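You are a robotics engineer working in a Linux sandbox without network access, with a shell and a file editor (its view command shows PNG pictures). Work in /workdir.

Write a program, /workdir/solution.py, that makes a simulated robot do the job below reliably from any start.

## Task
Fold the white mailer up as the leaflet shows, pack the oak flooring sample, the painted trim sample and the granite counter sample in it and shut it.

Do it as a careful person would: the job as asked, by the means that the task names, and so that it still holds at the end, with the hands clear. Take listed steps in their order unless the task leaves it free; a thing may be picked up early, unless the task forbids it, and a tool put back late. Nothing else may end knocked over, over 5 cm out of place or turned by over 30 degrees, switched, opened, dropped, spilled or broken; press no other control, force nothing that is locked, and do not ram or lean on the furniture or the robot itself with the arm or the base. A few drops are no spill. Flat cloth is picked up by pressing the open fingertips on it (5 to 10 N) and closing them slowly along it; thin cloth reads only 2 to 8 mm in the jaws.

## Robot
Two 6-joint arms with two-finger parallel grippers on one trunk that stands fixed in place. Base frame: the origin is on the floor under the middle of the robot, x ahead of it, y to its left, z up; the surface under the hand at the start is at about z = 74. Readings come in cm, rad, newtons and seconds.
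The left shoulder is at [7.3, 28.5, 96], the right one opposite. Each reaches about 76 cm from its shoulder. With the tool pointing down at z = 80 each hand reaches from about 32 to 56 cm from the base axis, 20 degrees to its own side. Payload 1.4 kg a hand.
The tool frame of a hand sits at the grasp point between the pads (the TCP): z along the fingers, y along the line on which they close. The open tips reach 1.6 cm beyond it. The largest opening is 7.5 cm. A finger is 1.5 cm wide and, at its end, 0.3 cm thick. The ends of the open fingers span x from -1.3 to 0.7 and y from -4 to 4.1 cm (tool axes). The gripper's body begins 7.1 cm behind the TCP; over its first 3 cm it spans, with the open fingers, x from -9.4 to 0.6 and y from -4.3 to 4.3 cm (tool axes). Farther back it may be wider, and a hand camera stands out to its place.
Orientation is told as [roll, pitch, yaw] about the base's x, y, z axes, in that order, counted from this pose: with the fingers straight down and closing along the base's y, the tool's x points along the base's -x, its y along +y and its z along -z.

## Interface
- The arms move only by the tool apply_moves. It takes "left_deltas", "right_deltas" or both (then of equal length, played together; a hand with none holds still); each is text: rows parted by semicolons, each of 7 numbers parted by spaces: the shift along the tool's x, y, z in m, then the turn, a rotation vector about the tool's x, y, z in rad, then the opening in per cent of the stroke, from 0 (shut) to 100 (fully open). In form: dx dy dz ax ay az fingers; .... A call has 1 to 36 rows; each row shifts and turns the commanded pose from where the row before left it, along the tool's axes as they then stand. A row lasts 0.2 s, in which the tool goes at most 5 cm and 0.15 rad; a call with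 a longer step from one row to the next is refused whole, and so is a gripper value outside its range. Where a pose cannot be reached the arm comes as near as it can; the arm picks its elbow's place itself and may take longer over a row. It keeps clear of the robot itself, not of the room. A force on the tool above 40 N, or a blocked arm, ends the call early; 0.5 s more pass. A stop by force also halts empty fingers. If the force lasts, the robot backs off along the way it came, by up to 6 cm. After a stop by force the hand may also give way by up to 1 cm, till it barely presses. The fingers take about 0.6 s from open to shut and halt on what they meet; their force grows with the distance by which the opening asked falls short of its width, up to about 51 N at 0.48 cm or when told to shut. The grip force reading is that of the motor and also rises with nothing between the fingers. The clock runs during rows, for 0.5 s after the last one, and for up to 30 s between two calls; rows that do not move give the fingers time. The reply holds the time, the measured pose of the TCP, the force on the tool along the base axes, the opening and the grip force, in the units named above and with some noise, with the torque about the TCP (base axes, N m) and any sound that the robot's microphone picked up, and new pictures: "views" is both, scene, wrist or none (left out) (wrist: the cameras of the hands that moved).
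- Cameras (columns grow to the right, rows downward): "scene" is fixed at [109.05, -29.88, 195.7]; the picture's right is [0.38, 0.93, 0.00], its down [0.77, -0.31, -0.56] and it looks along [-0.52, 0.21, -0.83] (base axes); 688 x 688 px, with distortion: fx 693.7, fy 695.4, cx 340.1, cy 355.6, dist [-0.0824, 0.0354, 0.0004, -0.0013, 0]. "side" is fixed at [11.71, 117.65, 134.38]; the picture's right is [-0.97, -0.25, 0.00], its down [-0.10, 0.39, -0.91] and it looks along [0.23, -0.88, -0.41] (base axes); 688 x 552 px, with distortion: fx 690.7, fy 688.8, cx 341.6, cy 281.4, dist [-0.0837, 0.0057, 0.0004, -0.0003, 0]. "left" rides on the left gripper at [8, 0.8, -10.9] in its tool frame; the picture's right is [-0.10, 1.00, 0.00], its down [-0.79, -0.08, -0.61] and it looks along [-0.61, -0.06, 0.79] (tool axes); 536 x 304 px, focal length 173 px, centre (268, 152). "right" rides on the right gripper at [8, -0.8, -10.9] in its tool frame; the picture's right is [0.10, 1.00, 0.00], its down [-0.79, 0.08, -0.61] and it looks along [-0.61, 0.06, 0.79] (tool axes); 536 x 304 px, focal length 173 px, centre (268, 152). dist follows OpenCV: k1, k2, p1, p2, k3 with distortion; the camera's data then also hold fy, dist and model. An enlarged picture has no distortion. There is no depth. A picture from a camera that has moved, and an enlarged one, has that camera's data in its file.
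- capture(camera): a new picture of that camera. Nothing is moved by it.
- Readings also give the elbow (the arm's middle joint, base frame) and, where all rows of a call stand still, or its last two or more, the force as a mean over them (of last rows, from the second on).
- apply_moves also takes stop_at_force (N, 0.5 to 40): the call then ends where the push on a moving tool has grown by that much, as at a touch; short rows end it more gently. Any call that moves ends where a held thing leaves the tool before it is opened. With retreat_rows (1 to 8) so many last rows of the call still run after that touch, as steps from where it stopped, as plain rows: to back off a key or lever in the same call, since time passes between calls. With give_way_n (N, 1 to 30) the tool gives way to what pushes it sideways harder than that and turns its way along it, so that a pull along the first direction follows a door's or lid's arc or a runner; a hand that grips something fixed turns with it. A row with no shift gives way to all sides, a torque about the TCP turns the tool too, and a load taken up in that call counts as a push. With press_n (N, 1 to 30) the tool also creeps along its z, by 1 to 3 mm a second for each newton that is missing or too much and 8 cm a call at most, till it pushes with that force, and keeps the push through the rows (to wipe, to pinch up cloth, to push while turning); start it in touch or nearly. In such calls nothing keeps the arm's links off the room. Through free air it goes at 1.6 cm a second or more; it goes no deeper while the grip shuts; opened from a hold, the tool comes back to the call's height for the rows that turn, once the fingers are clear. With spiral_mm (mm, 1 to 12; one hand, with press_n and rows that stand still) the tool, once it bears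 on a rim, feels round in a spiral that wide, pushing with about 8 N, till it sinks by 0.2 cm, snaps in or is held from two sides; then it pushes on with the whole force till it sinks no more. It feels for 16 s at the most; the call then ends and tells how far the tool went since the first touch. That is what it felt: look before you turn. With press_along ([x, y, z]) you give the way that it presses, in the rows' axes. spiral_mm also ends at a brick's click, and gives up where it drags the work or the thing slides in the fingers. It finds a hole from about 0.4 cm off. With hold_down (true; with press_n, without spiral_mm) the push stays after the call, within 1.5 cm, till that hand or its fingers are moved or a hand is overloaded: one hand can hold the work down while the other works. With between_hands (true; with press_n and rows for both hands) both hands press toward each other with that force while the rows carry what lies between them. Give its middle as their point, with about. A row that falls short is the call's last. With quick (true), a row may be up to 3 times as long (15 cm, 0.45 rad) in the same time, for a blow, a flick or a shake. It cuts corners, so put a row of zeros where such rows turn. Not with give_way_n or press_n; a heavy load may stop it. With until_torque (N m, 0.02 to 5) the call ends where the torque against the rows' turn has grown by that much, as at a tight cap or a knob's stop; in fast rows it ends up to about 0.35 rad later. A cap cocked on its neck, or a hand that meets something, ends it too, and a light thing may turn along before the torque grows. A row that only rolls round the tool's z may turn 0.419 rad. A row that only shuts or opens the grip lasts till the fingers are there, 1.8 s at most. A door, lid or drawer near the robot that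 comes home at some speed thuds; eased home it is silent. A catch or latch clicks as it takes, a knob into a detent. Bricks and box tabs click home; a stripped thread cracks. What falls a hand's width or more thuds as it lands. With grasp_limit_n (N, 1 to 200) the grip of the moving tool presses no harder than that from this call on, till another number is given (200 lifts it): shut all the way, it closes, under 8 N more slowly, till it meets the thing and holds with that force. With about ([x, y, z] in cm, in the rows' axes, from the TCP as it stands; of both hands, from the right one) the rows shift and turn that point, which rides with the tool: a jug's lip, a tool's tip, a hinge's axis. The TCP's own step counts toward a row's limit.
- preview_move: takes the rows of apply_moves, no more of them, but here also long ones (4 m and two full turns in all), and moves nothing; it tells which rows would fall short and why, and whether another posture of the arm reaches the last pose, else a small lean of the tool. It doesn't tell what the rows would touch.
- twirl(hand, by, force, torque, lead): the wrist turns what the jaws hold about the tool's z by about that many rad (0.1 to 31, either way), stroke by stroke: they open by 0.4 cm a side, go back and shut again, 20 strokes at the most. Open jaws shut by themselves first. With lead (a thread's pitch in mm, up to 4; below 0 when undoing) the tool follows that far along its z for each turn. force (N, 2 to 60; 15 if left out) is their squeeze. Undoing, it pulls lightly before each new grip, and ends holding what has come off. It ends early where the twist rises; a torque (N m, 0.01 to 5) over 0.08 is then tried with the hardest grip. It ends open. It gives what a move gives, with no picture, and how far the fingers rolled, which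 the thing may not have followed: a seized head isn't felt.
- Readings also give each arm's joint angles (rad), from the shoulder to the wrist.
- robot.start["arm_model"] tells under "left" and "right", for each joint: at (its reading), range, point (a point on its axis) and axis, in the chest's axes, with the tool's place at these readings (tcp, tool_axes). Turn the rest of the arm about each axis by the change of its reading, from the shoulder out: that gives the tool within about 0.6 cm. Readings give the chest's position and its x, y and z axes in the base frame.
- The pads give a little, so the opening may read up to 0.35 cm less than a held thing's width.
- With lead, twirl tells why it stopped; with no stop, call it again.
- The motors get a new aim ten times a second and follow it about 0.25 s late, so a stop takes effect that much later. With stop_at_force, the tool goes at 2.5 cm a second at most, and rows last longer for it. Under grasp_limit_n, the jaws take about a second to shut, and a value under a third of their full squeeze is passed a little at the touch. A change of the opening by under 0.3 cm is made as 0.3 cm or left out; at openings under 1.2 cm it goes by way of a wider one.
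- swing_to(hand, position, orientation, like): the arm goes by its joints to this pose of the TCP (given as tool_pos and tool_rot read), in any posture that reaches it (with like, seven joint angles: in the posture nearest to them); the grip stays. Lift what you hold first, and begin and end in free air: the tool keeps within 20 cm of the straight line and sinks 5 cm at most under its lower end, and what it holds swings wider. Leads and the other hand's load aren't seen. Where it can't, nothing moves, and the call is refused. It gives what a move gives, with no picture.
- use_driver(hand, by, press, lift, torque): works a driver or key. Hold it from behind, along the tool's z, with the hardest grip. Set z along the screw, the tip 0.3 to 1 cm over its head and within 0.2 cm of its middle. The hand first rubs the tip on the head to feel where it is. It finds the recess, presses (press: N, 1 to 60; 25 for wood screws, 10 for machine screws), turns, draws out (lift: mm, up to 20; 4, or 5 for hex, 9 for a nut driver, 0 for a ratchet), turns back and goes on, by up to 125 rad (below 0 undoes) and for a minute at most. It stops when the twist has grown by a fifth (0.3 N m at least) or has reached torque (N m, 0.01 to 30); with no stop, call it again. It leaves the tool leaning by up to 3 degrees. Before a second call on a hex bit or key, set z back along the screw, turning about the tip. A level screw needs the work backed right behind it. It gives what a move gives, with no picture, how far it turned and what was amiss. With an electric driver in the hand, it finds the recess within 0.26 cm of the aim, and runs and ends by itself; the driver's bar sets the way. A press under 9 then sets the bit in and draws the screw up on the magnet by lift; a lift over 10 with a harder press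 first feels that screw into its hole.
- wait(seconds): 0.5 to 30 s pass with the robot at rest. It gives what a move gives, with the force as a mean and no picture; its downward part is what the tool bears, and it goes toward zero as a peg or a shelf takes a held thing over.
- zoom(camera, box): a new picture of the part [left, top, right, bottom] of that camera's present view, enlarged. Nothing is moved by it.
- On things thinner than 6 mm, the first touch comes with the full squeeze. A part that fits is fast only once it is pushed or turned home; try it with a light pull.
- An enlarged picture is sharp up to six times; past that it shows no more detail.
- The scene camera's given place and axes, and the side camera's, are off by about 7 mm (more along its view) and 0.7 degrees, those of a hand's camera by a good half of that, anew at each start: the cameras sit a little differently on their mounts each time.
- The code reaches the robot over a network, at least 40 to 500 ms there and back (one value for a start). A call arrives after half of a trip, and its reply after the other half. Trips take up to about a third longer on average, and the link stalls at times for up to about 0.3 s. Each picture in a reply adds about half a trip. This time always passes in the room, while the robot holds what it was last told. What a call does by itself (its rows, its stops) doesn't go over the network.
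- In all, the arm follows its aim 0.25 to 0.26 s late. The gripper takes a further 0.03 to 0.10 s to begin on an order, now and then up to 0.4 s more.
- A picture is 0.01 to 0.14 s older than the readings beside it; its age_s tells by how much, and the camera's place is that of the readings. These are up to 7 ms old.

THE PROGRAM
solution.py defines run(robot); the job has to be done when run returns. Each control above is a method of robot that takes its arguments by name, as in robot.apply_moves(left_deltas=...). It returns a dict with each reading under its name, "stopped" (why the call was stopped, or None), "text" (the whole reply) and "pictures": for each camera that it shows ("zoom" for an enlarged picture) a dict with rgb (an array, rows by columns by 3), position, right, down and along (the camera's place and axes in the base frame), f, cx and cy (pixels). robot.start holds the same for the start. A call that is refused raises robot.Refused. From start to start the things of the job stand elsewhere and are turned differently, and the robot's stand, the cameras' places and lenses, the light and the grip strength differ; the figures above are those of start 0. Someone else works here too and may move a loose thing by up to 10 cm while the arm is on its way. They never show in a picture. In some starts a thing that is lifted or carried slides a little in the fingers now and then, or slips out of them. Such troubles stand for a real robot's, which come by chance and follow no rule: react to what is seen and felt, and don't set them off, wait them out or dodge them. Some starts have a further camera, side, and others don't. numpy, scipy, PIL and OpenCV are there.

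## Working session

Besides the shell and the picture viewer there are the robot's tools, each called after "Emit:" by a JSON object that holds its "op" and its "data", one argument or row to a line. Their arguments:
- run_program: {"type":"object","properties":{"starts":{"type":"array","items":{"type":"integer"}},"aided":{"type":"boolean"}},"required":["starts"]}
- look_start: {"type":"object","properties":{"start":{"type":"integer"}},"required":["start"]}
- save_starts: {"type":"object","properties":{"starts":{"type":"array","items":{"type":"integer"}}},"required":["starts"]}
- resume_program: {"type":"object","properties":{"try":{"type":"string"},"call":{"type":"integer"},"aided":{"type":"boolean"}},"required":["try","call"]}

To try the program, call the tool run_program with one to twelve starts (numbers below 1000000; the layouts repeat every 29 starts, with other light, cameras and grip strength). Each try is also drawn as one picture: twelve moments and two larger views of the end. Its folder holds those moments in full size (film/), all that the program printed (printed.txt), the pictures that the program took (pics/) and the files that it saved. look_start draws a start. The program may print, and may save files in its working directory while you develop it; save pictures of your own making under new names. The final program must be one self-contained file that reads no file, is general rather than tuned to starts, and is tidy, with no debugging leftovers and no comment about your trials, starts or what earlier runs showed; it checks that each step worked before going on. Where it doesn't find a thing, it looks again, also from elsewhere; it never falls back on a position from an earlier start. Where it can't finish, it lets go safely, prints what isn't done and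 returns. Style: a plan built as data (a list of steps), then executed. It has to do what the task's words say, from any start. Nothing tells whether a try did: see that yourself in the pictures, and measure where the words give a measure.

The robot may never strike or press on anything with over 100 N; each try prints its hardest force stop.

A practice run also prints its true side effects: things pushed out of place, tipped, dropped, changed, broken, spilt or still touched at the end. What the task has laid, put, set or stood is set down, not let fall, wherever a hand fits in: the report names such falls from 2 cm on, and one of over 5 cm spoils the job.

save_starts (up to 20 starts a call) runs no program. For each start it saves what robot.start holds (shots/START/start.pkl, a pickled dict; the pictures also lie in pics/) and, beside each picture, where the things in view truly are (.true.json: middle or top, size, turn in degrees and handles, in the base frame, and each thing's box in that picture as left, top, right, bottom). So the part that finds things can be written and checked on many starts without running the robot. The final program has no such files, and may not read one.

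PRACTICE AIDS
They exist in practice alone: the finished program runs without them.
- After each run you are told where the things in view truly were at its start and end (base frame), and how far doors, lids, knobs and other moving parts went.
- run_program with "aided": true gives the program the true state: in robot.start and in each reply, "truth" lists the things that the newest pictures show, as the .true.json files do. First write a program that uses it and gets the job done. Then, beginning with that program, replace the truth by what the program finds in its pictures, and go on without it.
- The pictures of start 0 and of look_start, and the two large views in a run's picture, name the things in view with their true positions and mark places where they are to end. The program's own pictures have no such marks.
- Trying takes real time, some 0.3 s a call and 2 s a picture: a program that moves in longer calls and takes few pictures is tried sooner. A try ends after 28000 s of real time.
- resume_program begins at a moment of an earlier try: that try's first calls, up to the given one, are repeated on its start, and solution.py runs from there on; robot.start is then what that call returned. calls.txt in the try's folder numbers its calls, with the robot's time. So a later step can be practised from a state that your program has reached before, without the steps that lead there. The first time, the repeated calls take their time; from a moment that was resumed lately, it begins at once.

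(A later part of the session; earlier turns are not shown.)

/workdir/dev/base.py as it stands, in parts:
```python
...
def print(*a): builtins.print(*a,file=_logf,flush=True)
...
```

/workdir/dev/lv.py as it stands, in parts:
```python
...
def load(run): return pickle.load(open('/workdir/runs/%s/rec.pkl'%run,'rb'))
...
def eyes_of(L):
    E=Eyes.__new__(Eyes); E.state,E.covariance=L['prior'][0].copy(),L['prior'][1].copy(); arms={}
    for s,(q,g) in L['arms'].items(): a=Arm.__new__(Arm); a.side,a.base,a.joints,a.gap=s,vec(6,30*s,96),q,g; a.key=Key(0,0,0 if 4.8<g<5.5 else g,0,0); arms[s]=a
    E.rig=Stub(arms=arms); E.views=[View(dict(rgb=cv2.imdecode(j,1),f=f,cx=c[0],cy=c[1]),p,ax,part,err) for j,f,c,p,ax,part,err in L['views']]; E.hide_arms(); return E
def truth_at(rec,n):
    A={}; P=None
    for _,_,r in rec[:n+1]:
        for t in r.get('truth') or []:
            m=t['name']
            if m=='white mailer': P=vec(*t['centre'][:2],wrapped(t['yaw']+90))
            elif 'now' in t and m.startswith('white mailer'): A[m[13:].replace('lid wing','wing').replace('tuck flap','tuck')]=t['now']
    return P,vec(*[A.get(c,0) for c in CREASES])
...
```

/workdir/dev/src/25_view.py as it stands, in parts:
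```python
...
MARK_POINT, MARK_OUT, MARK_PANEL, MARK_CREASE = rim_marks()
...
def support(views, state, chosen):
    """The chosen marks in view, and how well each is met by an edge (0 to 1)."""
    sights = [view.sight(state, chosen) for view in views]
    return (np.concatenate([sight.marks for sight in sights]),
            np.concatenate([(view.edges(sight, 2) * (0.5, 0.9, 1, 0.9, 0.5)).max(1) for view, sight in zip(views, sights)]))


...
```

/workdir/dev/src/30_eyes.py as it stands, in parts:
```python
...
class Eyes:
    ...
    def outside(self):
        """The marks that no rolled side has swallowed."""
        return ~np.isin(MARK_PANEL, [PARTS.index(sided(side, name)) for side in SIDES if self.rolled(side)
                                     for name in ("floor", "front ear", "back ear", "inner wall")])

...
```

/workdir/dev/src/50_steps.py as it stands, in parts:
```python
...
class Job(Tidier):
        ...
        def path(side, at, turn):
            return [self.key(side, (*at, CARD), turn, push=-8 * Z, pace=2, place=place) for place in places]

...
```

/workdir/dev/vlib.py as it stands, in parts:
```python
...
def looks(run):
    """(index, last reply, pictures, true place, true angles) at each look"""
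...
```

```bash
cd /workdir/dev; sed -n 120,204p src/20_arm.py; sed -n 395,507p src/50_steps.py; cat src/60_plan.py
```

```text
                    (last.position, key.position), (last.gap, key.gap), (last.push, key.push)))
                rows.append(key._replace(position=position, turn=last.turn @ rotation(spin * share), gap=gap, push=push))
            last = key
        return rows

    def swing(self, start, end):
        """Keys from one pose to another by the joints."""
        a, b = self.solve(start.position, start.turn)[0], self.solve(end.position, end.turn)[0]
        coarse = [self.chain(q)[:2] for q in np.linspace(a, b, 9)]
        rows = [8 * max(np.linalg.norm(p - q) / 4.2, np.linalg.norm(rotvec(r.T @ s)) / 0.125) for (p, r), (q, s) in zip(coarse, coarse[1:])]
        count = int(1 + max(*rows, *np.abs(b - a) / 0.18))
        return [Key(*self.chain(a + (b - a) * share)[:2], start.gap + (end.gap - start.gap) * share, end.push, 4.5)
                for share in np.arange(1, count + 1) / count]


class Rig:
    """Plays keys on the two arms."""

    def __init__(self, robot):
        self.robot, self.reply, self.clicks = robot, robot.start, 0
        self.arms = {side: Arm(side, robot.start) for side in SIDES}

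    def take(self, reply):
        self.reply = reply
        self.clicks += (reply.get("heard") or "").count("click")
        for arm in self.arms.values():
            arm.read(reply)
        return reply

    def move(self, paths, carrying=False, **options):
        """Plays a list of keys on each of the given sides, together.

        Card that gives way in the jaws ends a call like a lost load; unless a load is carried, the move goes on.
        """
        rows = {side: self.arms[side].between(keys) for side, keys in paths.items()}
        count = max(map(len, rows.values()))
        rows = {side: keys + keys[-1:] * (count - len(keys)) for side, keys in rows.items()}
        for first in range(0, count, 36):
            deltas, trail = {}, {}
            for side, keys in rows.items():
                arm = self.arms[side]
                trail[side], texts = [(arm.told, arm.key, arm.aim)], []
                for key in keys[first:first + 36]:
                    texts.append(arm.row(key))
                    trail[side].append((arm.told, arm.key, arm.aim))
                deltas[NAME[side] + "_deltas"] = ";".join(texts)
            reply = self.take(self.robot.apply_moves(**deltas, **options))
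            if reply["stopped"]:
                for side, arm in self.arms.items():
                    arm.told, arm.adrift = arm.reading, True
                    if side in rows:
                        arm.take_over(arm.key.gap)
                given = re.search(r"row (\d+).*held thing left", reply["stopped"])
                if carrying or not given:
                    raise Trouble(reply["stopped"])
                done = min(first + int(given[1]), count - 1)
                rest = {side: [arm.key] for side, arm in self.arms.items() if arm.key.push.any()}
                for side, keys in rows.items():
                    self.arms[side].key, rest[side] = keys[done], keys[done:]
                return self.move(rest, count == 1, **options)
            short = re.findall(r"(left|right) hand out of reach.*?row (\d+).*?short by ([\d.]+) cm and ([\d.]+) rad", reply["text"])
            if short:
                row, lacks = min(int(found[1]) for found in short), {name: (float(cm), float(rad)) for name, _, cm, rad in short}
                for side in rows:
                    self.arms[side].fall_back(trail[side][row - 1], trail[side][row], lacks.get(NAME[side], (0, 0)))
                raise Trouble("the %s hand fell short" % short[0][0])

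    def allows(self, side, *keys):
        """Whether an arm can be told these keys; a hard push takes its order far beyond where the hand stands."""
        arm = copy(self.arms[side])
        rows = ";".join(map(arm.row, arm.between(keys)))
        return "fall short" not in self.robot.preview_move(**{arm.name + "_deltas": rows})["text"]

    def settle(self, side):
        """In free air, takes up what the arm lacks to its key. After a stop, it is the last order that is in doubt."""
        arm = self.arms[side]
        if arm.adrift:
            arm.told, arm.adrift = arm.chain(arm.joints + arm.trim + arm.lead)[:2], False
        elif arm.aim[2] > 0.75:
            arm.trim = np.clip(arm.trim + 0.4 * (arm.aim - arm.joints - arm.offset), -0.05, 0.05)

    def wait(self, seconds):
        self.take(self.robot.wait(seconds=seconds))


            self.pinch_wing(RIGHT)
        self.release(LEFT)
        self.carry((RIGHT,), self.bench)
        behind = min(0, self.lid_tilt() * 3.4 + self.eyes.angle("tuck")) - 25
        self.reach({LEFT: key(behind, 5.2, aside=9, pace=3)}, 20)
        self.move(LEFT, key(behind, 5.2, pace=2), key(-5, 5.2))
        eased = self.sweep(LEFT, lambda bend, force: key(bend, np.interp(bend, (20, 100), (5, 3.7)), force), (25, 50, 75, 100, 125), 6)
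        gap = 2.4 - 0.5 * self.attempt
        self.rig.move({LEFT: [key(145, 3.4, 3, 3.4, pace=0.8), key(165, 3, 1, gap, pace=0.8), *[key(174, 2.8, 0, gap)] * 20], **eased},
                      grasp_limit_n=30)
        pinched = 0.4 < self.arms[LEFT].gap < 3.8
        self.move(LEFT, key(150, 3.4, 0, 3.5), key(120, 4.4, 0, 6), key(80, 5, 0, 6), key(80, 5, 0, 6, 11, 3), self.watch_key(LEFT))
        self.look(tuck=(82, 12) if pinched else (60, 30))
        require(self.eyes.angle("tuck") > (60 if pinched else 74), "the tuck springs back")

    def fold_wings(self):
        for side in (RIGHT, LEFT):
            self.pinch_wing(side)
        self.rig.wait(3)
        self.holds.clear()
        self.rig.move({side: [self.wing_key(side, 130, 3.4, 5, pace=1.5), self.wing_key(side, 90, 4, 6), self.wing_key(side, 30, 9, 6),
                              self.watch_key(side)] for side in SIDES})
        for side in SIDES:
            self.expect(side, wing=(100, 13))
        self.look()
        require(min(self.eyes.angle("wing", side) for side in SIDES) > 65, "a wing springs back")
        self.square_wings()

    def square_wings(self):
        """Draws the over-bent wings back by their free edges; the creases' friction leaves them where they are put."""
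        def key(side, angle, back=0, pace=1):
            turn, edge = tool(-20, 70), vec(5.4 - 6.05 * sin(angle), 8.2 + 6.05 * cos(angle), 12.8)
            return self.key(side, edge - 0.75 * Y + (1.7 - back) * turn[:, 2], turn, pace=pace)

        aside = {side: self.key(side, (-3.5, 12, 15), tool(-45, 68)) for side in SIDES}
        self.rig.move({side: [aside[side], key(side, 114, 4.3, 2)] for side in SIDES})
        self.look()
        for goal in 3 * self.attempt + vec(94, 91, 88, 85):
            bent = [side for side in SIDES if self.eyes.angle("wing", side) > 96]
            if bent:
                self.rig.move({side: [key(side, 114), *[key(side, goal, pace=0.6)] * 3, key(side, 114), key(side, 114, 4.3, 2)]
                               for side in bent})
                for side in bent:
                    self.expect(side, wing=(96, 5))
                self.look()
        self.rig.move({side: [aside[side], self.watch_key(side)] for side in SIDES})
        require(min(self.eyes.angle("wing", side) for side in SIDES) > 87, "a wing stands out too far")

    def lid_key(self, tilt, roll, lean, gap=FULL_GAP, **more):
        """The key with the back finger on the lid's outside."""
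        turn = tool(-78, lean) @ about(Z, roll)
        return self.key(LEFT, self.on_lid(tilt, 0, -3.3, 5.3) + 0.15 * Z - 0.55 * turn[:, 0], turn, gap, 1, **more)

    def lower_lid(self):
        """Brings the lid down with one finger on its back, while the other steers the tuck in behind the front wall."""
        def straddle(tilt, bend, down=3.3, y=5.3, slack=0, **more):
            ends = self.on_lid(tilt, bend, -3.3, y), self.on_lid(tilt, bend, down, y)
            fingers, span = tool(-78, 70)[:, 2], ends[0] - ends[1]
            span = span - Y * (span @ fingers) / fingers[1]
            turn = np.column_stack([cross(unit(span), fingers), unit(span), fingers])
            gap = min(FULL_GAP, np.linalg.norm(span) + 0.35 + slack)
            return self.key(LEFT, sum(ends) / 2 - (0.55 + slack / 2) * turn[:, 0], turn, gap, **more)

        beside = {LEFT: straddle(self.lid_tilt(), self.eyes.angle("tuck"), y=13, slack=2), RIGHT: self.wing_key(RIGHT, 30, 14, 6)}
        self.reach(beside, 9)
        tilt, bend = self.lid_tilt(), self.eyes.angle("tuck")
        self.move(LEFT, straddle(tilt, bend, slack=2, pace=2), straddle(tilt, bend))
        force, stages = 4.5, [((12, 100), (24, 110)), ((36, 116), (46, 120, 3.2)), ((56, 122, 3), (64, 122, 2.7))]
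        for _ in range(6):
            keys = [straddle(*point, pace=1, push=force * vec(-0.25, 0, -1)) for point in stages[0]]
            self.move(LEFT, *keys)
            lag = self.arms[LEFT].pose()[0][2] - keys[-1].position[2]
            self.expect(LEFT, lid=(stages[0][-1][0], 7), tuck=(stages[0][-1][1], 10))
            self.eyes.look()
            force = np.clip(force + 1.5 * lag, 2, 10)
            stages = stages[1:] if lag < 0.7 else [stages[0][-1:]] + stages[1:]
            if not stages:
                break
        down = dict(pace=0.8, push=-force * Z)
        self.move(LEFT, straddle(71, 114, 2.2, **down), self.lid_key(76, 10, 66, 5.5, **down),
                  self.lid_key(83, -5, 58, **down), self.lid_key(90, -10, 45, **down))

    def shut_lid(self):
        """Presses the lid home and lets it go slowly: only the tuck's friction holds it, and a jerk would throw it up."""
        if self.lid_tilt() < 62:
            self.lower_lid()
        else:
            self.reach({LEFT: self.lid_key(50, -10, 45)}, 14)
            self.move(LEFT, self.lid_key(90, -10, 45, pace=1))
        self.move(LEFT, *(self.lid_key(90, -10, 45, push=-force * Z) for force in (*[12] * 15, *np.linspace(12, 0, 18))),
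                  self.lid_key(76, -10, 45, pace=0.08), self.key(LEFT, (-3, 8, 14), tool(-78, 45), FULL_GAP, pace=1.5))
        self.expect(LEFT, lid=(85, 22), tuck=(92, 8))
        self.rest(14)
        self.look()
        require(self.lid_tilt() > 82 and self.eyes.angle("tuck") > 72, "the lid springs up")

    def back_off(self, give_up=False):
        """Takes the hands that hold nothing, or both, away from the work, and sees how things stand."""
        self.put_back()
        if give_up:
            self.release(*SIDES)
        for side, arm in self.arms.items():
            if not self.holding(side, self.holds.get(side, "nothing")):
                self.holds.pop(side, None)
                if arm.key.position[2] < TABLE + 22:
                    away = 4 * Z - 5 * arm.key.turn[:, 2]
                    if not self.rig.allows(side, arm.key._replace(position=arm.pose()[0] + away, push=np.zeros(3))):
                        away = away * (0, 1, 1) + 2 * X
                    self.let_go(side, min(FULL_GAP, arm.gap + (0.8 if arm.gap > 4 else 2.5)), away)
        if not (give_up or self.eyes.look() or self.holds):
            self.locate()


# ---------------------------------------------------------------- the plan

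Step = namedtuple("Step", "what action arguments tries", defaults=[(), 4])

PLAN = [
    Step("find the mailer and the samples", Job.choose_places, tries=2),
    Step("make room for the folding", Job.make_room, tries=6),
    Step("lay out the blank", Job.lay_out_blank, (1,)),
    Step("crease the left back ear", Job.fold_back_ear, (LEFT,), 8),
    Step("crease the left inner wall", Job.lift_inner_wall, (LEFT,), 8),
    Step("crease the right back ear", Job.fold_back_ear, (RIGHT,), 8),
    Step("crease the right inner wall", Job.lift_inner_wall, (RIGHT,), 8),
    Step("stand the front wall up", Job.stand_front_wall, tries=6),
    Step("fold the right front ear in", Job.fold_front_ear, (RIGHT,)),
    Step("fold the left front ear in", Job.fold_front_ear, (LEFT,)),
    Step("raise the back wall", Job.raise_back_wall),
    Step("roll the left side over and lock it", Job.lock_side, (LEFT,)),
    Step("roll the right side over and lock it", Job.lock_side, (RIGHT,)),
    Step("stand the box free", Job.place_box, (1,)),
    *(Step("pack the " + name, Job.pack, (name,), 6) for name in SAMPLES),
    Step("fold the tuck", Job.fold_tuck),
    Step("fold the wings", Job.fold_wings),
    Step("shut the lid", Job.shut_lid),
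]


def perform(job, step, troubles):
    """Tries a step till its check holds; gives what was last amiss, or None."""
    for job.attempt in range(step.tries):
        try:
            if job.attempt:
                job.back_off()
            return step.action(job, *step.arguments)
        except troubles as trouble:
            amiss = str(trouble)
    return amiss


def run(robot):
    job, troubles = Job(robot), (Trouble, robot.Refused)
    for number, step in enumerate(PLAN):
        amiss = perform(job, step, troubles)
        if amiss:
            perform(job, Step("let go", Job.back_off, (True,), 2), troubles)
            print("Could not %s: %s. Not done: %s." % (step.what, amiss, "; ".join(left.what for left in PLAN[number:])))
            return
    print("The mailer is folded, packed and shut.")
```

```bash
cd /workdir/dev; cat vlib.py; cat exp/head.py; grep -E "TROUBLE|     call|LOST|NONE|tilt" ../runs/054_start*/log.txt | grep -v "click, click$\|in reach$\|left the tool\|would fall short" | cut -c1-200 | head -70
```

```text
import sys,os,time,glob,pickle,json; sys.path.insert(0,'/workdir/dev')
def log(*a): print(*a)
exec(''.join(open('/workdir/dev/src/'+f).read() for f in('10_model.py','20_arm.py','25_view.py','30_eyes.py','40_hands.py','45_samples.py')))
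np.set_printoptions(suppress=True,precision=2,linewidth=200)
def looks(run):
    """(index, last reply, pictures, true place, true angles) at each look"""
    rec=pickle.load(open('/workdir/runs/%s/rec.pkl'%run,'rb')); A={n:0. for n in CREASES}; out=[]; last=None; P={}
    st='/workdir/runs/%s/states.pkl'%run
    if not rec[0][3] and os.path.exists(st): S=pickle.load(open(st,'rb')); A.update(S[min(S)][2])
    Zs=sorted(glob.glob('/workdir/runs/%s/pics/*_zoom.json'%run)); nz=sum(n=='zoom' for n,*_ in rec); Zs=Zs[len(Zs)-nz:]
    for i,(n,kw,r,pics) in enumerate(rec):
        if 't' in r: last=r; P={}
        for t in r.get('truth') or []:
            m=t['name']
            if m=='white mailer': tilt=t.get('tilt') or 0; place=vec(*t['centre'][:2],wrapped(t['yaw']+90))
            elif 'now' in t and m.startswith('white mailer'): A[m[13:].replace('lid wing','wing').replace('tuck flap','tuck')]=t['now']
        for c,p in pics.items(): P[c]={**p,'rgb':cv2.imdecode(p['rgb'],1)}
        if n=='zoom':
            f=Zs.pop(0); P['zoom']={k:np.array(v) if isinstance(v,list) else v for k,v in json.load(open(f)).items()}; P['zoom']['rgb']=cv2.imread(f[:-4]+'png')[...,::-1].copy()
            if 'left' in P and 'right' in P: out.append((i,last,P,place,dict(A)))
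            P={}
    return rec[0],out
def draw(views,state,tag=''):
    ims=[]
    for v in views:
        im=v.rgb[...,::-1].copy(); im[v.open_depth<399]=im[v.open_depth<399]*.7+[60,0,0]; k=536/im.shape[1]; im=cv2.resize(im,None,fx=k,fy=k,interpolation=cv2.INTER_AREA)
        s=v.sight(state,np.ones(len(MARK_PANEL),bool)); e=v.edges(s,1).max(1)
        for p,w in zip(s.pixels,e): cv2.circle(im,tuple(np.int32(np.round(p*k*4))),4,(0,200,0) if w>.2 else (0,0,255),-1,16,2)
        o=max(0,(im.shape[0]-304)//2); im=im[o:o+304]; im=cv2.copyMakeBorder(im,0,304-im.shape[0],0,0,0); ims.append(im)
    cv2.putText(ims[0],tag,(3,16),0,.6,(0,255,255),2); return ims
def sheet(ims,cols=3,out='/workdir/pics/m.png'):
    while len(ims)%cols: ims.append(ims[0]*0)
    cv2.imwrite(out,np.vstack([np.hstack(ims[i:i+cols]) for i in range(0,len(ims),cols)]))

class Fake:
    """replays recorded pictures"""
    def __init__(s,start): s.start=start; s.P=start['pictures']
    def capture(s,camera): return {'pictures':{camera:s.P[camera]}}
    def zoom(s,camera,box): return {'pictures':{'zoom':s.P['zoom']}}


# ================================================================ development only
import pickle, traceback, time, os
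np.set_printoptions(suppress=True, precision=1, linewidth=250)
def log(*a):
    open('log.txt', 'a').write(' '.join(str(x) for x in a) + '\n')
def short(n): return ''.join(w[0] for w in n.split()) if ' ' in n else n
class Tap:
    """Records every call."""
    def __init__(s, robot): s.r = robot; s.start = robot.start; s.Refused = robot.Refused; s.n = 0; s.rec = []; s.T = {}; s.looks = []; s.t = 0; s.pics = 0; s.keep('start', {}, robot.start)
    def keep(s, name, kw, r):
        s.rec.append((name, kw, {k: v for k, v in r.items() if k != 'pictures'})); s.t = r.get('t', s.t)
        for t in r.get('truth') or []: s.T[t['name'].replace('white mailer ', '').replace('lid wing', 'wing').replace('tuck flap', 'tuck')] = (s.n, t)
    def dump(s): pickle.dump((s.rec, s.looks), open('rec.pkl', 'wb'))
    def __getattr__(s, name):
        f = getattr(s.r, name)
        def call(**kw):
            r = f(**kw); s.n += 1; s.keep(name, kw, r)
            extra = [l for l in r['text'].split('\n') if not l.startswith(('t:', 'left_', 'right_', 'chest', 'truth', 'stops so far')) and 'pics/' not in l and 'joints allow' not in l and l.strip()]
            if extra and name not in ('zoom', 'capture'): log('     call', s.n, '|'.join(extra)[:200])
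            return r
        return call
import sys
def caller():
    f = sys._getframe(2); names = []
    while f:
        if isinstance(f.f_locals.get('self'), Hands) and f.f_code.co_name not in ('look', '<genexpr>'): names.append(f.f_code.co_name)
        f = f.f_back
    return '<'.join(names[:2])
_accept, _update, _find, _perform, _run, _back = Eyes.accept, Eyes.update, Eyes.find, perform, run, Job.back_off
shown = {}
def accept(self, fit): self.last = fit; return _accept(self, fit)
def update(self, *a):
    R = self.rig.robot; prior = self.state.copy(), self.covariance.copy(); t0 = time.process_time(); ok = _update(self, *a); f = self.last; out = []
    for c in CREASES:
        v = f.state[ENTRY[c]]; n, t = R.T.get(c, (-9, {})); t = t.get('now') if n > R.n - 4 else None
        if abs(v - shown.get(c, 0)) > 6 or t is not None and abs(v - t) > 7 and abs(t - shown.get(c + 't', 0)) > 5: shown[c] = v; shown[c + 't'] = t or 0; out.append('%s=%.0f%s' % (short(c), v, '' if t is None else '(%.0f)' % t))
    b = R.T.get('white mailer', (0, None))[1]; d = f.state[PLACE] - vec(*b['centre'][:2], wrapped(b['yaw'] + 90)) if b else 0
    log('  L%d c%d t%.0f %s' % (len(R.looks), R.n, R.t, caller()), 'q%.2f%s' % (f.share, '' if ok else ' LOST'), f.state[PLACE], 'd', d, *out, *(['tilt %.0f' % b['tilt']] if b and (b.get('tilt') or 0) > 3 else []), *(['cpu %.1f' % (time.process_time() - t0)] if time.process_time() - t0 > 2.5 else []))
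    R.looks.append(dict(call=R.n, tag=caller(), prior=prior, state=f.state.copy(), args=a, arms={s: (m.joints.copy(), m.gap) for s, m in self.rig.arms.items()}, views=[(cv2.imencode('.jpg', v.rgb, [1, 97, cv2.IMWRITE_JPEG_SAMPLING_FACTOR, cv2.IMWRITE_JPEG_SAMPLING_FACTOR_444])[1], v.f, v.centre, v.position, v.axes, v.part, v.errors) for v in self.views]))
    return ok
def find(self, name, *a):
    ok = _find(self, name, *a); t = self.rig.robot.T.get(name, (0, None))[1]; p = self.samples.get(name, np.zeros(3))
    log('     find', name[:5], p if ok else 'NONE', *(['d', vec(*(p[:2] - t['centre'][:2]), wrapped(p[2] - t['yaw'], 180))] if t else [])); return ok
def snapshot(job):
    E = job.eyes
    return dict(arms={s: {**m.__dict__, 'key': tuple(m.key)} for s, m in job.arms.items()}, eyes={k: v for k, v in E.__dict__.items() if k not in ('rig', 'views', 'tables', 'last', 'scene')},
                scene={**E.scene, 'rgb': E.scene['rgb'].shape}, job={k: v for k, v in job.__dict__.items() if k not in ('rig', 'arms', 'eyes', 'way_back')}, shown=dict(shown))
states = {}
def perform(job, step, troubles):
    R = job.rig.robot
    def action(job, *a):
        log('==', step.what, *(['attempt', job.attempt] if job.attempt else []), 'call', R.n, 't%.0f' % R.t)
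        if step in PLAN: states[R.n] = pickle.dumps({**snapshot(job), 'step': step.what}); pickle.dump(states, open('states.pkl', 'wb'))
        try: step.action(job, *a)
        except troubles as e:
            tb = traceback.extract_tb(e.__traceback__)
            log('  TROUBLE', e, '@', '>'.join(f.name for f in tb[1:] if f.name != 'require'), 'call', R.n, *['| %s tip %s gap %.2f F %s' % (NAME[s][0], job.tip(s), m.gap, m.force) for s, m in job.arms.items()]); raise
        finally: R.dump()
        if step.action is Job.choose_places: log('     work', job.work, 'bench', job.bench)
    if STOP and step.what.startswith(STOP): raise KeyboardInterrupt
    return _perform(job, step._replace(action=action, tries=min(step.tries, TRIES)), troubles)
Eyes.accept, Eyes.update, Eyes.find = accept, update, find
STATE, STOP, TRIES = None, None, 9
def run(robot):
    R = Tap(robot)
    try:
        if STATE is None: return _run(R)
        S = pickle.loads(STATE); job = Job.__new__(Job); job.rig = Rig(R); job.arms = job.rig.arms; job.eyes = E = Eyes.__new__(Eyes); job.way_back = []
        job.__dict__.update(S['job']); E.__dict__.update(S['eyes'], rig=job.rig, views=[], tables=[], scene={**S['scene'], 'rgb': np.zeros(S['scene']['rgb'], np.uint8)}); shown.update(S['shown'])
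        for s, a in S['arms'].items(): job.arms[s].__dict__.update({**a, 'key': Key(*a['key'])})
        for step in PLAN[[p.what for p in PLAN].index(S['step']):]:
            if perform(job, step, (Trouble, robot.Refused)): return log('GAVE UP')
    except KeyboardInterrupt: log('STOP')
    except Exception: log(traceback.format_exc())
    finally: R.dump(); log('END t%.0f calls %d' % (R.t, R.n))
../runs/054_start132/log.txt:  TROUBLE the lid springs up @ shut_lid call 382 | l tip [-17.2  35.1  16. ] gap 7.50 F [ 0.3  1.  -0.2] | r tip [-6.3 38.  16.7] gap 7.29 F [ 0.2  0.7 -2.9]
../runs/054_start132/log.txt:  L73 c398 t572 lower_lid<shut_lid q0.39 LOST [40.2 -1.2 -8.3] d [-0.8  0.   2.7] lid=29(60) tuck=123(80) low=114(90)
../runs/054_start132/log.txt:  L74 c402 t575 lower_lid<shut_lid q0.53 LOST [ 41.1  -1.3 -12.5] d [ 0.  -0.1 -0.5] lid=63(66) low=94(90)
../runs/054_start132/log.txt:  TROUBLE the lid springs up @ shut_lid call 413 | l tip [-20.   33.3  16.2] gap 7.50 F [0.9 0.4 0.1] | r tip [-2.4 38.5 16.4] gap 7.38 F [0.3 0.4 0.5]
../runs/054_start132/log.txt:  L79 c429 t619 lower_lid<shut_lid q0.47 LOST [ 41.9  -1.8 -19.1] d [-0.7 -0.3 -1.1] fw=91(91) lid=18(58) tuck=113(82) lwt=86(90)
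../runs/054_start132/log.txt:  L80 c433 t624 lower_lid<shut_lid q0.53 LOST [ 41.9  -1.4 -18.5] d [-0.8  0.2 -0.5] lid=57(65) tuck=120(82)
../runs/054_start132/log.txt:  TROUBLE the lid springs up @ shut_lid call 444 | l tip [-23.7  30.8  16.5] gap 7.50 F [2.1 1.  0.1] | r tip [ 2.8 38.5 16.2] gap 7.38 F [-1.1  0.3 -0.3]
../runs/054_start134/log.txt:  TROUBLE the painted trim sample lies awkwardly @ pack>lay_in call 254 | l tip [-9.4 37.5 16.1] gap 7.46 F [ 1.4 -0.2  0. ] | r tip [16.2 38.8  8.4] gap 7.49 F [ 4.3 -0.5
../runs/054_start136/log.txt:  TROUBLE the wing is not in the jaws @ fold_wings>pinch_wing>note_hold call 347 | l tip [ 5.1  5.1 11.5] gap 0.00 F [ 0.  -0.8  0.9] | r tip [ 4.1  5.2 11.1] gap 0.62 F [
../runs/054_start137/log.txt:  L4 c25 t31 reach<slide_blank q0.54 LOST [47.5 -1.  -3.3] d [4.9 0.3 0.7]
../runs/054_start137/log.txt:  TROUBLE the mailer is not to be seen @ lay_out_blank>slide_blank>reach>look call 25 | l tip [-0.  13.2  2.4] gap 0.00 F [0.2 0.4 0.3] | r tip [-0.2 12.8  2.4] gap 0.00 F
../runs/054_start137/log.txt:  L5 c32 t37 back_off q0.50 LOST [47.4 -1.  -3.3] d [4.8 0.3 0.7]
../runs/054_start137/log.txt:  L34 c169 t267 swing_back_wall<raise_back_wall q0.53 LOST [37.   0.5  1.3] d [-0.8  0.7  0.3] bw=47(47)
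../runs/054_start137/log.txt:  L36 c179 t281 carry<raise_back_wall q0.52 LOST [39.4  0.  -0.6] d [-0.8  0.8  0.4]
../runs/054_start137/log.txt:  L47 c235 t363 lock_side q0.46 LOST [40.1 -0.3 -0.7] d [-0.   0.8 -0.7] rwt=27(98) riw=100(28)
../runs/054_start137/log.txt:  L48 c243 t375 lock_side q0.41 LOST [40.3 -0.3 -0.5] d [ 0.1  0.8 -0.5] rwt=87(92) riw=93(89)
../runs/054_start137/log.txt:  L49 c247 t378 carry<place_box q0.51 LOST [37.2 -0.1  0.5] d [-0.7  0.6  0.5]
../runs/054_start137/log.txt:     find oak f NONE d [4.  0.3 1. ]
../runs/054_start137/log.txt:  TROUBLE the oak flooring sample is not in the jaws @ pack>lay_in>grasp>check_load call 268 | l tip [14.4 40.6  0.8] gap 0.00 F [ 0.8 -0.4  3.3] | r tip [-10.7  36.8  15.
../runs/054_start137/log.txt:     find oak f NONE d [4.7 0.3 4. ]
../runs/054_start137/log.txt:  TROUBLE the oak flooring sample is not in the jaws @ pack>lay_in>grasp>check_load call 291 | l tip [15.6 41.3  1.4] gap 0.00 F [-1.2  0.   1.7] | r tip [-10.7  36.8  15.
../runs/054_start137/log.txt:     find oak f NONE d [4.3 0.5 1. ]
../runs/054_start137/log.txt:  TROUBLE the oak flooring sample is not in the jaws @ pack>lay_in>grasp>check_load call 314 | l tip [16.9 41.6  1.5] gap 0.00 F [-0.6 -0.1  2.1] | r tip [-10.6  36.7  15.
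../runs/054_start137/log.txt:     find oak f NONE d [ 3.5  0.5 -1. ]
../runs/054_start137/log.txt:  TROUBLE the oak flooring sample is not in the jaws @ pack>lay_in>grasp>check_load call 337 | l tip [18.4 41.6  0.9] gap 0.00 F [-1.5  0.   0.8] | r tip [-10.8  36.9  16.
../runs/054_start137/log.txt:     find oak f NONE d [4.5 0.5 3. ]
../runs/054_start137/log.txt:  TROUBLE the oak flooring sample is not in the jaws @ pack>lay_in>grasp>check_load call 360 | l tip [18.9 42.   0.8] gap 0.00 F [ 1.7 -0.3  2.5] | r tip [-10.6  36.9  15.
```

```bash
cd /workdir/dev; sed -n 1,211p src/40_hands.py
```

```text
# ---------------------------------------------------------------- moves in the mailer's frame

def tool(heading=0, lean=0, bank=0):
    """A turn of the left tool: about the vertical, then fingers forward, then fingers toward its right."""
    return about(Z, heading) @ about(Y, -lean) @ about(X, -bank) @ DOWN


def moved(key, start, end):
    """The key as it lies once the mailer has gone from one place to another."""
    turn = about(Z, end[2] - start[2])
    return key._replace(position=vec(*end[:2], 0) + turn @ (key.position - vec(*start[:2], 0)), turn=turn @ key.turn)


def apart(place, other):
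    return np.linalg.norm((place - other) * (1, 1, 0.25))


BEAM = corners(13, np.arange(-38, 39, 1.5), (85, 88.5, 92))
HAND_BOXES = np.array([((-2.5, -1, -0.4), (0.6, 1, 1.6)), ((-5, -1.5, -2.5), (0.6, 1.5, -0.4)),
                       ((-9.4, -2.1, -5.6), (0.6, 2.1, -3.5)), ((-9.4, -4.3, -7.8), (0.6, 4.3, -5.6)),
                       ((-8, -3.2, -27), (-1.2, 3.2, -7.8)), ((-2, -1.8, -13), (9.8, 1.8, -10.6))])


def clearance(key, points):
    """How near the hand at a key comes to any of the points."""
    local = ((points - key.position) @ key.turn)[:, None]
    low, high = (HAND_BOXES[:, end] + way * key.gap / 2 * np.outer(np.arange(6) < 3, Y) for end, way in ((0, -1), (1, 1)))
    return np.linalg.norm(np.maximum(0, np.maximum(low - local, local - high)), axis=2).min(initial=99)


BASE = np.zeros(3)
LOOKOUTS = (((35, 36, 25), 0, 10), ((30, 14, 24), 0, 0), ((26, 42, 24), 30, 0), ((22, 47, 22), 55, 0), ((36, 22, 26), 0, 22))
LETTING_GO = {"front wall": (3, (0, 3, 6)), "back ear": (3, (-1, 0, 6)), "side": (3, (-2, 0, 8)),
              "lid": (3, (0, 11, 3)), "wing": (5, (0, 11, 2))}


class Hands:
    """The moves that the steps are made of."""

    def __init__(self, robot):
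        self.rig = Rig(robot)
        self.arms, self.eyes = self.rig.arms, Eyes(self.rig)
        self.holds, self.attempt = {}, 0

    def frame(self, side, place=None):
        """The matrix and origin that take the mailer's frame, mirrored for the right side, to the base."""
        x, y, heading = self.eyes.place if place is None else place
        return about(Z, heading) @ np.diag([1, side, 1]), vec(x, y, TABLE)

    def key(self, side, at, turn, gap=0, finger=0, push=(0, 0, 0), pace=3, place=None):
        """The key with the fingertips' middle (or the pad of finger +1 or -1) at a point."""
        axes, origin = self.frame(side, place)
        position = origin + axes @ (vec(*at) - turn @ (FINGERTIP + finger * gap / 2 * Y))
        return Key(position, axes @ turn @ np.diag([1, side, 1]), gap, axes @ vec(*push), pace)

    def tip(self, side, finger=0):
        """Where the fingertips have got to."""
        arm, (axes, origin) = self.arms[side], self.frame(side)
        position, turn = arm.pose()
        return axes.T @ (position + turn @ (FINGERTIP + side * finger * arm.gap / 2 * Y) - origin)

    def ease(self, side, *keys):
        """The least room that the keys leave to the joints' limits and the robot's beam; below 0 where there is none."""
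        return min(min(10 * self.arms[side].solve(key.position, key.turn)[1] - 0.7, clearance(key, BEAM) - 4.3) for key in keys)

    def expect(self, side, **creases):
        for name, (angle, spread) in creases.items():
            self.eyes.expect(sided(side, name.replace("_", " ")), angle, spread)

    def look(self, side=None, **creases):
        """Looks, with the creases just worked at about (angle, spread). A mailer that is held can't have gone astray."""
        self.expect(side, **creases)
        require(self.eyes.look() or self.holds, "the mailer is not to be seen")

    def move(self, side, *keys, **options):
        self.rig.move({side: keys}, **options)

    def route(self, side, key, height):
        """Keys that go up to the height, swing over and come down to the key."""
        arm = self.arms[side]
        start, end = (k._replace(position=vec(*k.position[:2], max(k.position[2], TABLE + height + 1.6)),
                                 push=np.zeros(3), pace=4) for k in (arm.key, key))
        return [arm.key._replace(push=np.zeros(3))] * 2 * bool(arm.key.push.any()) + [start] + arm.swing(start, end) + [key]

    def travel(self, keys, height=9):
        """Brings the hands to keys in free air."""
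        self.release(*keys)
        paths = {side: self.route(side, key, height) for side, key in keys.items()}
        if len(paths) == 2:
            shifts = [key.position[1] - self.arms[side].key.position[1] for side, key in keys.items()]
            behind = RIGHT if sum(shifts) > 0 else LEFT
            paths[behind] = [self.arms[behind].key] * int(min(6, abs(sum(shifts)) / 4)) + paths[behind]
        self.rig.move(paths)
        for side in keys:
            self.rig.settle(side)

    def reach(self, keys, height=9):
        """Travels to keys by the mailer and looks; follows it if it has been moved meanwhile."""
        before = self.eyes.place
        self.travel(keys, height)
        self.look()
        if apart(before, self.eyes.place) > 2:
            self.travel({side: moved(key, before, self.eyes.place) for side, key in keys.items()}, height)
            self.look()

    def rest_key(self, side):
        x, y, _ = self.eyes.place
        return self.key(side, (-11, 37, 16), tool(-10, 10), FULL_GAP, place=(max(x, 38), y, 0))

    def rest(self, height):
        self.travel({side: self.rest_key(side) for side in SIDES}, height)

    def survey(self, *names):
        """Looks over the table from one place after another for the mailer and these samples; gives those not found."""
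        self.eyes.tables = []
        for number, (at, heading, lean) in enumerate(LOOKOUTS):
            self.travel({side: self.key(side, at, tool(heading, lean), FULL_GAP, place=BASE) for side in SIDES})
            missing = [] if self.eyes.survey() else ["mailer"]
            if number:
                missing += [name for name in names if not self.eyes.find(name, self.eyes.tables, vec(20, 0), 72)]
                if not missing:
                    break
        return missing

    def locate(self, *names):
        missing = self.survey(*names)
        require(not missing, "no sight of the " + " and the ".join(missing))

    def let_go(self, side, gap, away):
        """Eases off where the hand stands, opens it and takes it away."""
        arm = self.arms[side]
        key = Key(*arm.pose(), arm.key.gap, np.zeros(3), 3, arm.key.lever)
        self.move(side, key, key._replace(gap=gap), key._replace(gap=gap), key._replace(gap=gap, position=key.position + away))

    def release(self, *sides):
        for side in sides:
            if side in self.holds:
                gap, away = LETTING_GO[self.holds.pop(side)]
                self.let_go(side, gap, self.frame(side)[0] @ away)

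    def holding(self, side, part):
        return self.holds.get(side) == part and self.arms[side].gap > 0.12

    def note_hold(self, side, part, least, most):
        require(least < self.arms[side].gap < most, "the %s is not in the jaws" % part)
        self.holds[side] = part

    def carry(self, sides, place):
        """Takes the mailer to a place with the hands that grip it."""
        start = self.eyes.place
        self.rig.move({side: [moved(self.arms[side].key, start, on)._replace(push=-3 * Z, pace=1.2)
                              for on in np.linspace(start, place, 5)[1:]] for side in sides})
        self.eyes.expect_at(place)
        self.look()

    def press_keys(self, side, at, turn, force):
        """The keys above a point of the flat card, on it and pressing on it."""
        return (self.key(side, (*at, 2.5), turn), self.key(side, (*at, CARD), turn, pace=0.8),
                self.key(side, (*at, CARD), turn, push=-force * Z))

    def arrive(self, side, key, height=9, hold=((4, 6), tool(-10, 5, 15), 20)):
        """Brings one hand to a key in free air, and the other down on the blank's floor unless it is there already."""
        other, (above, _, pressing) = self.arms[-side].key, self.press_keys(-side, *hold)
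        if other.push.any() and np.linalg.norm(other.position - pressing.position) < 1.2:
            self.reach({side: key}, height)
        else:
            before = self.eyes.place
            self.reach({side: key, -side: above}, height)
            require(apart(before, self.eyes.place) < 2.5, "the blank has been moved")
            self.move(-side, *self.press_keys(-side, *hold)[1:])

    def lift_edge(self, side, hinge, width, end):
        """Presses a pad against a side flap's edge and swings it up to an angle, while the other hand holds the blank.

        A short first stroke leaves the edge a little off the table, where the pad gets a sure purchase on it.
        """
        def key(at, **more):
            return self.key(side, at, turn, 5.5, 1, **more)

        def preload():
            return [key(edge, push=-share * press * Y - 3.5 * Z, pace=0.8) for share in (0, 0.5, 1)]

        def swung(angle, load=1):
            ray, onward = vec(0, cos(angle), sin(angle)), vec(0, -sin(angle), cos(angle))
            push = np.interp(angle, (0, 10), (-1, 1.5)) * onward - np.interp(angle, (20, 60), (press, 3)) * ray
            return key(edge - width * Y + np.interp(angle, (70, 105), (width, width - 1)) * ray, push=load * push, pace=5)

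        edge, press, turn = vec(*hinge, 0) + width * Y, 7.5, tool(0, 0, (11, 8, 14, 11, 6, 17)[self.attempt % 6])
        self.arrive(side, key(edge + 1.4 * Y + 2.6 * Z))
        self.move(side, key(edge + 1.4 * Y - 0.2 * Z, pace=1.4), key(edge + 1.4 * Y, push=-3 * Z), *preload())
        edge = self.tip(side, 1) - max(0, (self.tip(side, 1) - edge)[1] - 0.3) * Y
        self.move(side, *map(swung, (0, 5, 10, 16, 22)), swung(22, 0), key(edge + Y + Z), key(edge + Y),
                  key(edge + Y, push=-3 * Z), *preload(), *map(swung, (0, 7, 16, *range(32, end - 6, 14), *[end] * 4)),
                  swung(end, 0), key(edge - width * Y + vec(0, 1.5, 14), pace=2))

    def crease(self, side, hinge, flat, normal, radius, turn, start, end, dwell, force, overlap=0):
        """Keys that push a flap round its hinge with the shut fingers, keep it there and let it come back.

        While the flap is too low for the tips to get under it, its edge lies `overlap` up the fingers.
        """
        def key(angle, push, pace=1.4):
            ray, onward = cos(angle) * flat + sin(angle) * normal, cos(angle) * normal - sin(angle) * flat
            at = hinge + radius * ray - 0.6 * onward
            if overlap and turn[:, 2] @ onward < 0:
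                at = at + overlap * (ray + turn[:, 2])
            return self.key(side, at, turn, push=push * onward, pace=pace)

        keys = [key(angle, force) for angle in np.linspace(start, end, 2 + int((end - start) / 20))]
        return keys + keys[-1:] * round(dwell / 0.2) + [key(end - 20, 0), key(end - 40, 0)]
```

```bash
cd /workdir/dev; head -40 ../runs/054_start137/log.txt | cut -c1-200; cat > sc.py <<'E'
"""sc.py RUNS: scene error state and per-view share over the looks"""
from lv import *
def shares(E,state):
    out=[]
    for v in E.views:
        marks,met=support([v],state,E.outside()); cut=~MARK_CREASE[marks]; out.append('%3d/%3d'%((cut&(met>=.2)).sum(),cut.sum()))
    return ' '.join(out)
if __name__=='__main__':
  for run in sys.argv[1:]:
    run=os.path.basename(run); rec,looks=load(run); print(run)
    for i in [0,1,2,3,4,6,8,20,40,len(looks)-1]:
        if i>=len(looks): continue
        L=looks[i]; E=eyes_of(L); P,A=truth_at(rec,L['call']); print('  L%d'%i,shares(E,L['state']),L['state'][31:],np.sqrt(np.diag(L['prior'][1]))[31:],'d',L['state'][:3]-P)
E
python3 sc.py 054_start137 054_start131 054_start133
```

```text
== find the mailer and the samples call 0 t0
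  L0 c4 t2 survey<locate q0.80 [42.  -0.9 -3.3] d [-0.6  0.4  0.7]
  L1 c8 t6 survey<locate q0.60 [41.8 -0.9 -3.8] d [-0.8  0.4  0.2]
     find oak f [ 50.6  40.1 105. ] d [4.  0.3 1. ]
     find paint [ 31.5 -20.2  81. ] d [-0.4  0.4  2. ]
     find grani [ 51.7 -37.5  32.5] d [-0.3  0.8 -0.5]
     work [36.5  0.   0. ] bench [38.  0.  0.]
== make room for the folding call 8 t6
  L2 c12 t12 find_sample<approach q0.57 [42.1 -0.8 -3.8] d [-0.5  0.5  0.2]
     find paint [ 31.8 -19.8  79.2] d [-0.1  0.9  0.2]
  L3 c21 t26 find_sample<shift q0.62 [47.5 -1.  -3.3] d [4.9 0.3 0.7]
     find paint [ 33.  -34.2  90. ] d [-1.   0.5  0. ]
== lay out the blank call 21 t26
  L4 c25 t31 reach<slide_blank q0.54 LOST [47.5 -1.  -3.3] d [4.9 0.3 0.7]
  TROUBLE the mailer is not to be seen @ lay_out_blank>slide_blank>reach>look call 25 | l tip [-0.  13.2  2.4] gap 0.00 F [0.2 0.4 0.3] | r tip [-0.2 12.8  2.4] gap 0.00 F [1.7 0.6 1.8]
     call 26 every row is in reach
     call 28 every row is in reach
  L5 c32 t37 back_off q0.50 LOST [47.4 -1.  -3.3] d [4.8 0.3 0.7]
  L6 c36 t42 survey<locate q0.76 [42.3 -0.6 -4. ] d [-0.3  0.7 -0. ]
  L7 c40 t47 survey<locate q0.62 [41.6 -0.9 -4.4] d [-1.   0.4 -0.4]
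== lay out the blank attempt 1 call 40 t47
  L8 c44 t53 reach<slide_blank q0.62 [42.1 -0.7 -4. ] d [-0.5  0.6  0. ]
  L9 c48 t59 slide_blank<lay_out_blank q0.57 [37.8 -0.2 -1.5] d [-0.7  0.6  0.5]
  L10 c52 t62 reach<slide_blank q0.57 [37.7 -0.1 -1.6] d [-0.8  0.7  0.4]
  L11 c56 t68 slide_blank<lay_out_blank q0.58 [36.1 -0.1 -0.2] d [-1.6  0.5  0.8]
== crease the left back ear call 56 t68
  L12 c60 t73 reach<arrive q0.65 [36.4 -0.2  0.4] d [-1.3  0.4  1.4]
  L13 c66 t86 fold_back_ear q0.60 [36.3 -0.1  0.6] d [-1.4  0.5  1.6] lbe=45(44) rfe=-14(0)
  L14 c70 t90 reach<arrive q0.65 [36.3 -0.1  0.4] d [-1.4  0.5  1.4]
  L15 c74 t98 fold_back_ear q0.60 [36.3 -0.2  0.5] d [-1.4  0.4  1.5] lbe=88(87)
== crease the left inner wall call 74 t98
  L16 c78 t102 reach<arrive q0.71 [36.6 -0.1  0.2] d [-1.1  0.5  1.2]
  L17 c83 t113 lift_inner_wall q0.65 [36.6 -0.1  0.5] d [-1.1  0.6  1.5] lwt=22(12) liw=26(38)
== crease the right back ear call 83 t113
  L18 c87 t119 reach<arrive q0.60 [36.6 -0.3  0.3] d [-1.1  0.4  1.3]
  L19 c93 t131 fold_back_ear q0.59 [36.8 -0.2  0.3] d [-0.9  0.4  1.3] rbe=41(42)
  L20 c97 t136 reach<arrive q0.60 [36.8 -0.2  0.5] d [-0.9  0.4  1.5]
  L21 c101 t144 fold_back_ear q0.61 [36.7 -0.2  0.5] d [-1.   0.4  1.5] fw=7(0) lw=41 rbe=93(92)
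== crease the right inner wall call 101 t144
  L22 c105 t148 reach<arrive q0.62 [36.8 -0.2  0.6] d [-0.9  0.4  1.6]
054_start137
  L0 253/282 295/315  45/136 [ 0.49 -0.74  0.94 -0.75 -0.64  0.74] [0.7 0.7 0.7 0.7 0.7 1.5] d [-0.65  0.36  0.65]
  L1 223/261 236/266  57/316 [ 0.4  -1.01  1.   -0.6  -0.9   0.46] [0.32 0.35 0.45 0.57 0.55 0.59] d [-0.79  0.38  0.16]
  L2 225/264 179/193  39/320 [ 0.38 -1.37  1.09 -0.42 -1.08  0.35] [0.29 0.31 0.38 0.52 0.5  0.44] d [-0.5   0.53  0.21]
  L3  41/212  47/126 323/325 [ 0.45 -1.13  0.73 -0.59 -0.72  1.27] [0.24 0.27 0.3  0.48 0.41 0.32] d [4.86 0.32 0.69]
  L4  47/174  30/178 260/262 [ 0.51 -1.11  0.8  -0.7  -0.64  1.54] [0.19 0.26 0.26 0.46 0.34 0.25] d [4.94 0.34 0.67]
  L6 274/311 300/319  39/168 [ 0.43 -1.13  0.66 -0.57 -0.71  1.22] [0.19 0.26 0.26 0.46 0.34 0.25] d [-0.26  0.7  -0.03]
  L8 173/176 179/181  39/257 [ 0.37 -1.23  0.6  -0.38 -0.82  1.18] [0.18 0.23 0.22 0.4  0.31 0.23] d [-0.47  0.65  0.01]
  L20 131/142 114/120  73/254 [ 0.69 -1.51  1.01 -0.57 -0.56  1.27] [0.11 0.18 0.16 0.3  0.19 0.16] d [-0.89  0.43  1.5 ]
  L40  80/103 104/113  14/ 50 [ 0.56 -1.27  1.07 -1.4  -0.54  1.23] [0.08 0.14 0.12 0.21 0.15 0.13] d [-0.97  0.66 -0.19]
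  L69 108/129 115/133  39/ 85 [ 0.52 -1.47  1.26 -1.26 -0.35  1.32] [0.1  0.12 0.13 0.2  0.16 0.14] d [-0.59  0.74  0.83]
054_start131
  L0 173/183 201/213 104/112 [ 0.21  0.   -0.22  0.27  0.01  0.47] [0.7 0.7 0.7 0.7 0.7 1.5] d [-0.04  0.02  0.17]
  L1 247/258 240/256 185/193 [ 0.14  0.01 -0.51  0.85  0.22  0.51] [0.33 0.34 0.46 0.58 0.57 0.64] d [-0.74  0.1   0.24]
  L2 247/258 140/145 189/191 [ 0.05 -0.38 -0.64  1.48  0.15  0.38] [0.28 0.29 0.35 0.52 0.5  0.5 ] d [-0.71  0.34  0.45]
  L3 247/258 210/239 179/181 [ 0.12 -0.45 -0.6   1.61  0.26  0.41] [0.23 0.23 0.27 0.46 0.41 0.35] d [-0.71  0.34  0.35]
  L4 168/178 161/175 125/127 [ 0.07 -0.57 -0.78  1.92  0.49  0.04] [0.2  0.21 0.25 0.44 0.36 0.3 ] d [-0.89  0.63  0.72]
  L6 172/179 171/176 132/134 [ 0.14 -0.68 -0.82  2.07  0.61  0.08] [0.16 0.19 0.21 0.37 0.29 0.22] d [-0.96  0.66  0.66]
  L8 176/179 177/177 158/159 [ 0.16 -0.8  -0.85  2.24  0.65  0.11] [0.14 0.18 0.2  0.36 0.25 0.19] d [-0.85  0.67  0.47]
  L20 110/113  63/ 69 154/163 [ 0.06 -1.01 -1.    2.65  0.57 -0.14] [0.1  0.16 0.17 0.3  0.18 0.14] d [-0.98  0.77  1.57]
  L40 177/193 101/118  48/ 52 [-0.11 -1.21 -1.35  3.05  0.44 -0.45] [0.07 0.12 0.12 0.2  0.13 0.11] d [-1.14  1.19  1.27]
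  L72  47/ 63  62/ 74  11/ 11 [-0.21 -1.3  -1.4   2.98  0.33 -0.85] [0.08 0.11 0.12 0.18 0.14 0.11] d [-0.88  0.91  1.49]
054_start133
  L0 290/314 253/309  44/ 46 [ 0.61  0.32  0.03  0.2  -0.38  0.87] [0.7 0.7 0.7 0.7 0.7 1.5] d [ 0.19 -0.11 -0.17]
  L1 232/270 206/273 224/240 [ 0.65  0.37  0.32  0.53 -0.27 -0.08] [0.37 0.38 0.47 0.59 0.6  0.94] d [-0.45 -0.13 -0.52]
  L2 177/180 177/181 197/203 [ 0.7   0.35  0.77  0.7  -0.45  0.04] [0.3  0.3  0.35 0.5  0.49 0.34] d [-0.47 -0.36 -0.88]
  L3 174/186 168/185 219/220 [ 0.72  0.31  0.86  0.8  -0.45  0.07] [0.22 0.25 0.28 0.43 0.36 0.22] d [-0.42 -0.38 -1.1 ]
  L4 165/178 159/180 197/198 [ 0.73  0.3   0.88  0.84 -0.45  0.09] [0.2  0.23 0.26 0.39 0.31 0.18] d [-0.43 -0.42 -1.14]
  L6 113/119 175/186 101/102 [ 0.75  0.24  0.89  0.95 -0.48  0.05] [0.17 0.22 0.24 0.38 0.27 0.16] d [-0.31 -0.35 -1.38]
  L8 119/126 160/167  83/ 84 [ 0.75  0.2   0.91  0.99 -0.49  0.06] [0.15 0.2  0.22 0.35 0.25 0.15] d [-0.26 -0.42 -1.51]
  L20 115/138 151/169 174/177 [ 0.54  0.3   0.81  1.13 -0.58 -0.08] [0.1  0.16 0.17 0.29 0.2  0.13] d [-0.75 -0.34 -1.38]
  L40  26/ 35  93/117  85/ 85 [ 0.67  0.5   0.89  0.81 -0.81  0.01] [0.09 0.12 0.12 0.19 0.15 0.11] d [-0.39 -1.11 -1.64]
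  L68  63/ 76  66/ 79   0/  0 [ 0.58  0.43  0.93  0.59 -0.97 -0.18] [0.09 0.11 0.12 0.17 0.15 0.12] d [-0.63 -1.05 -1.59]
```

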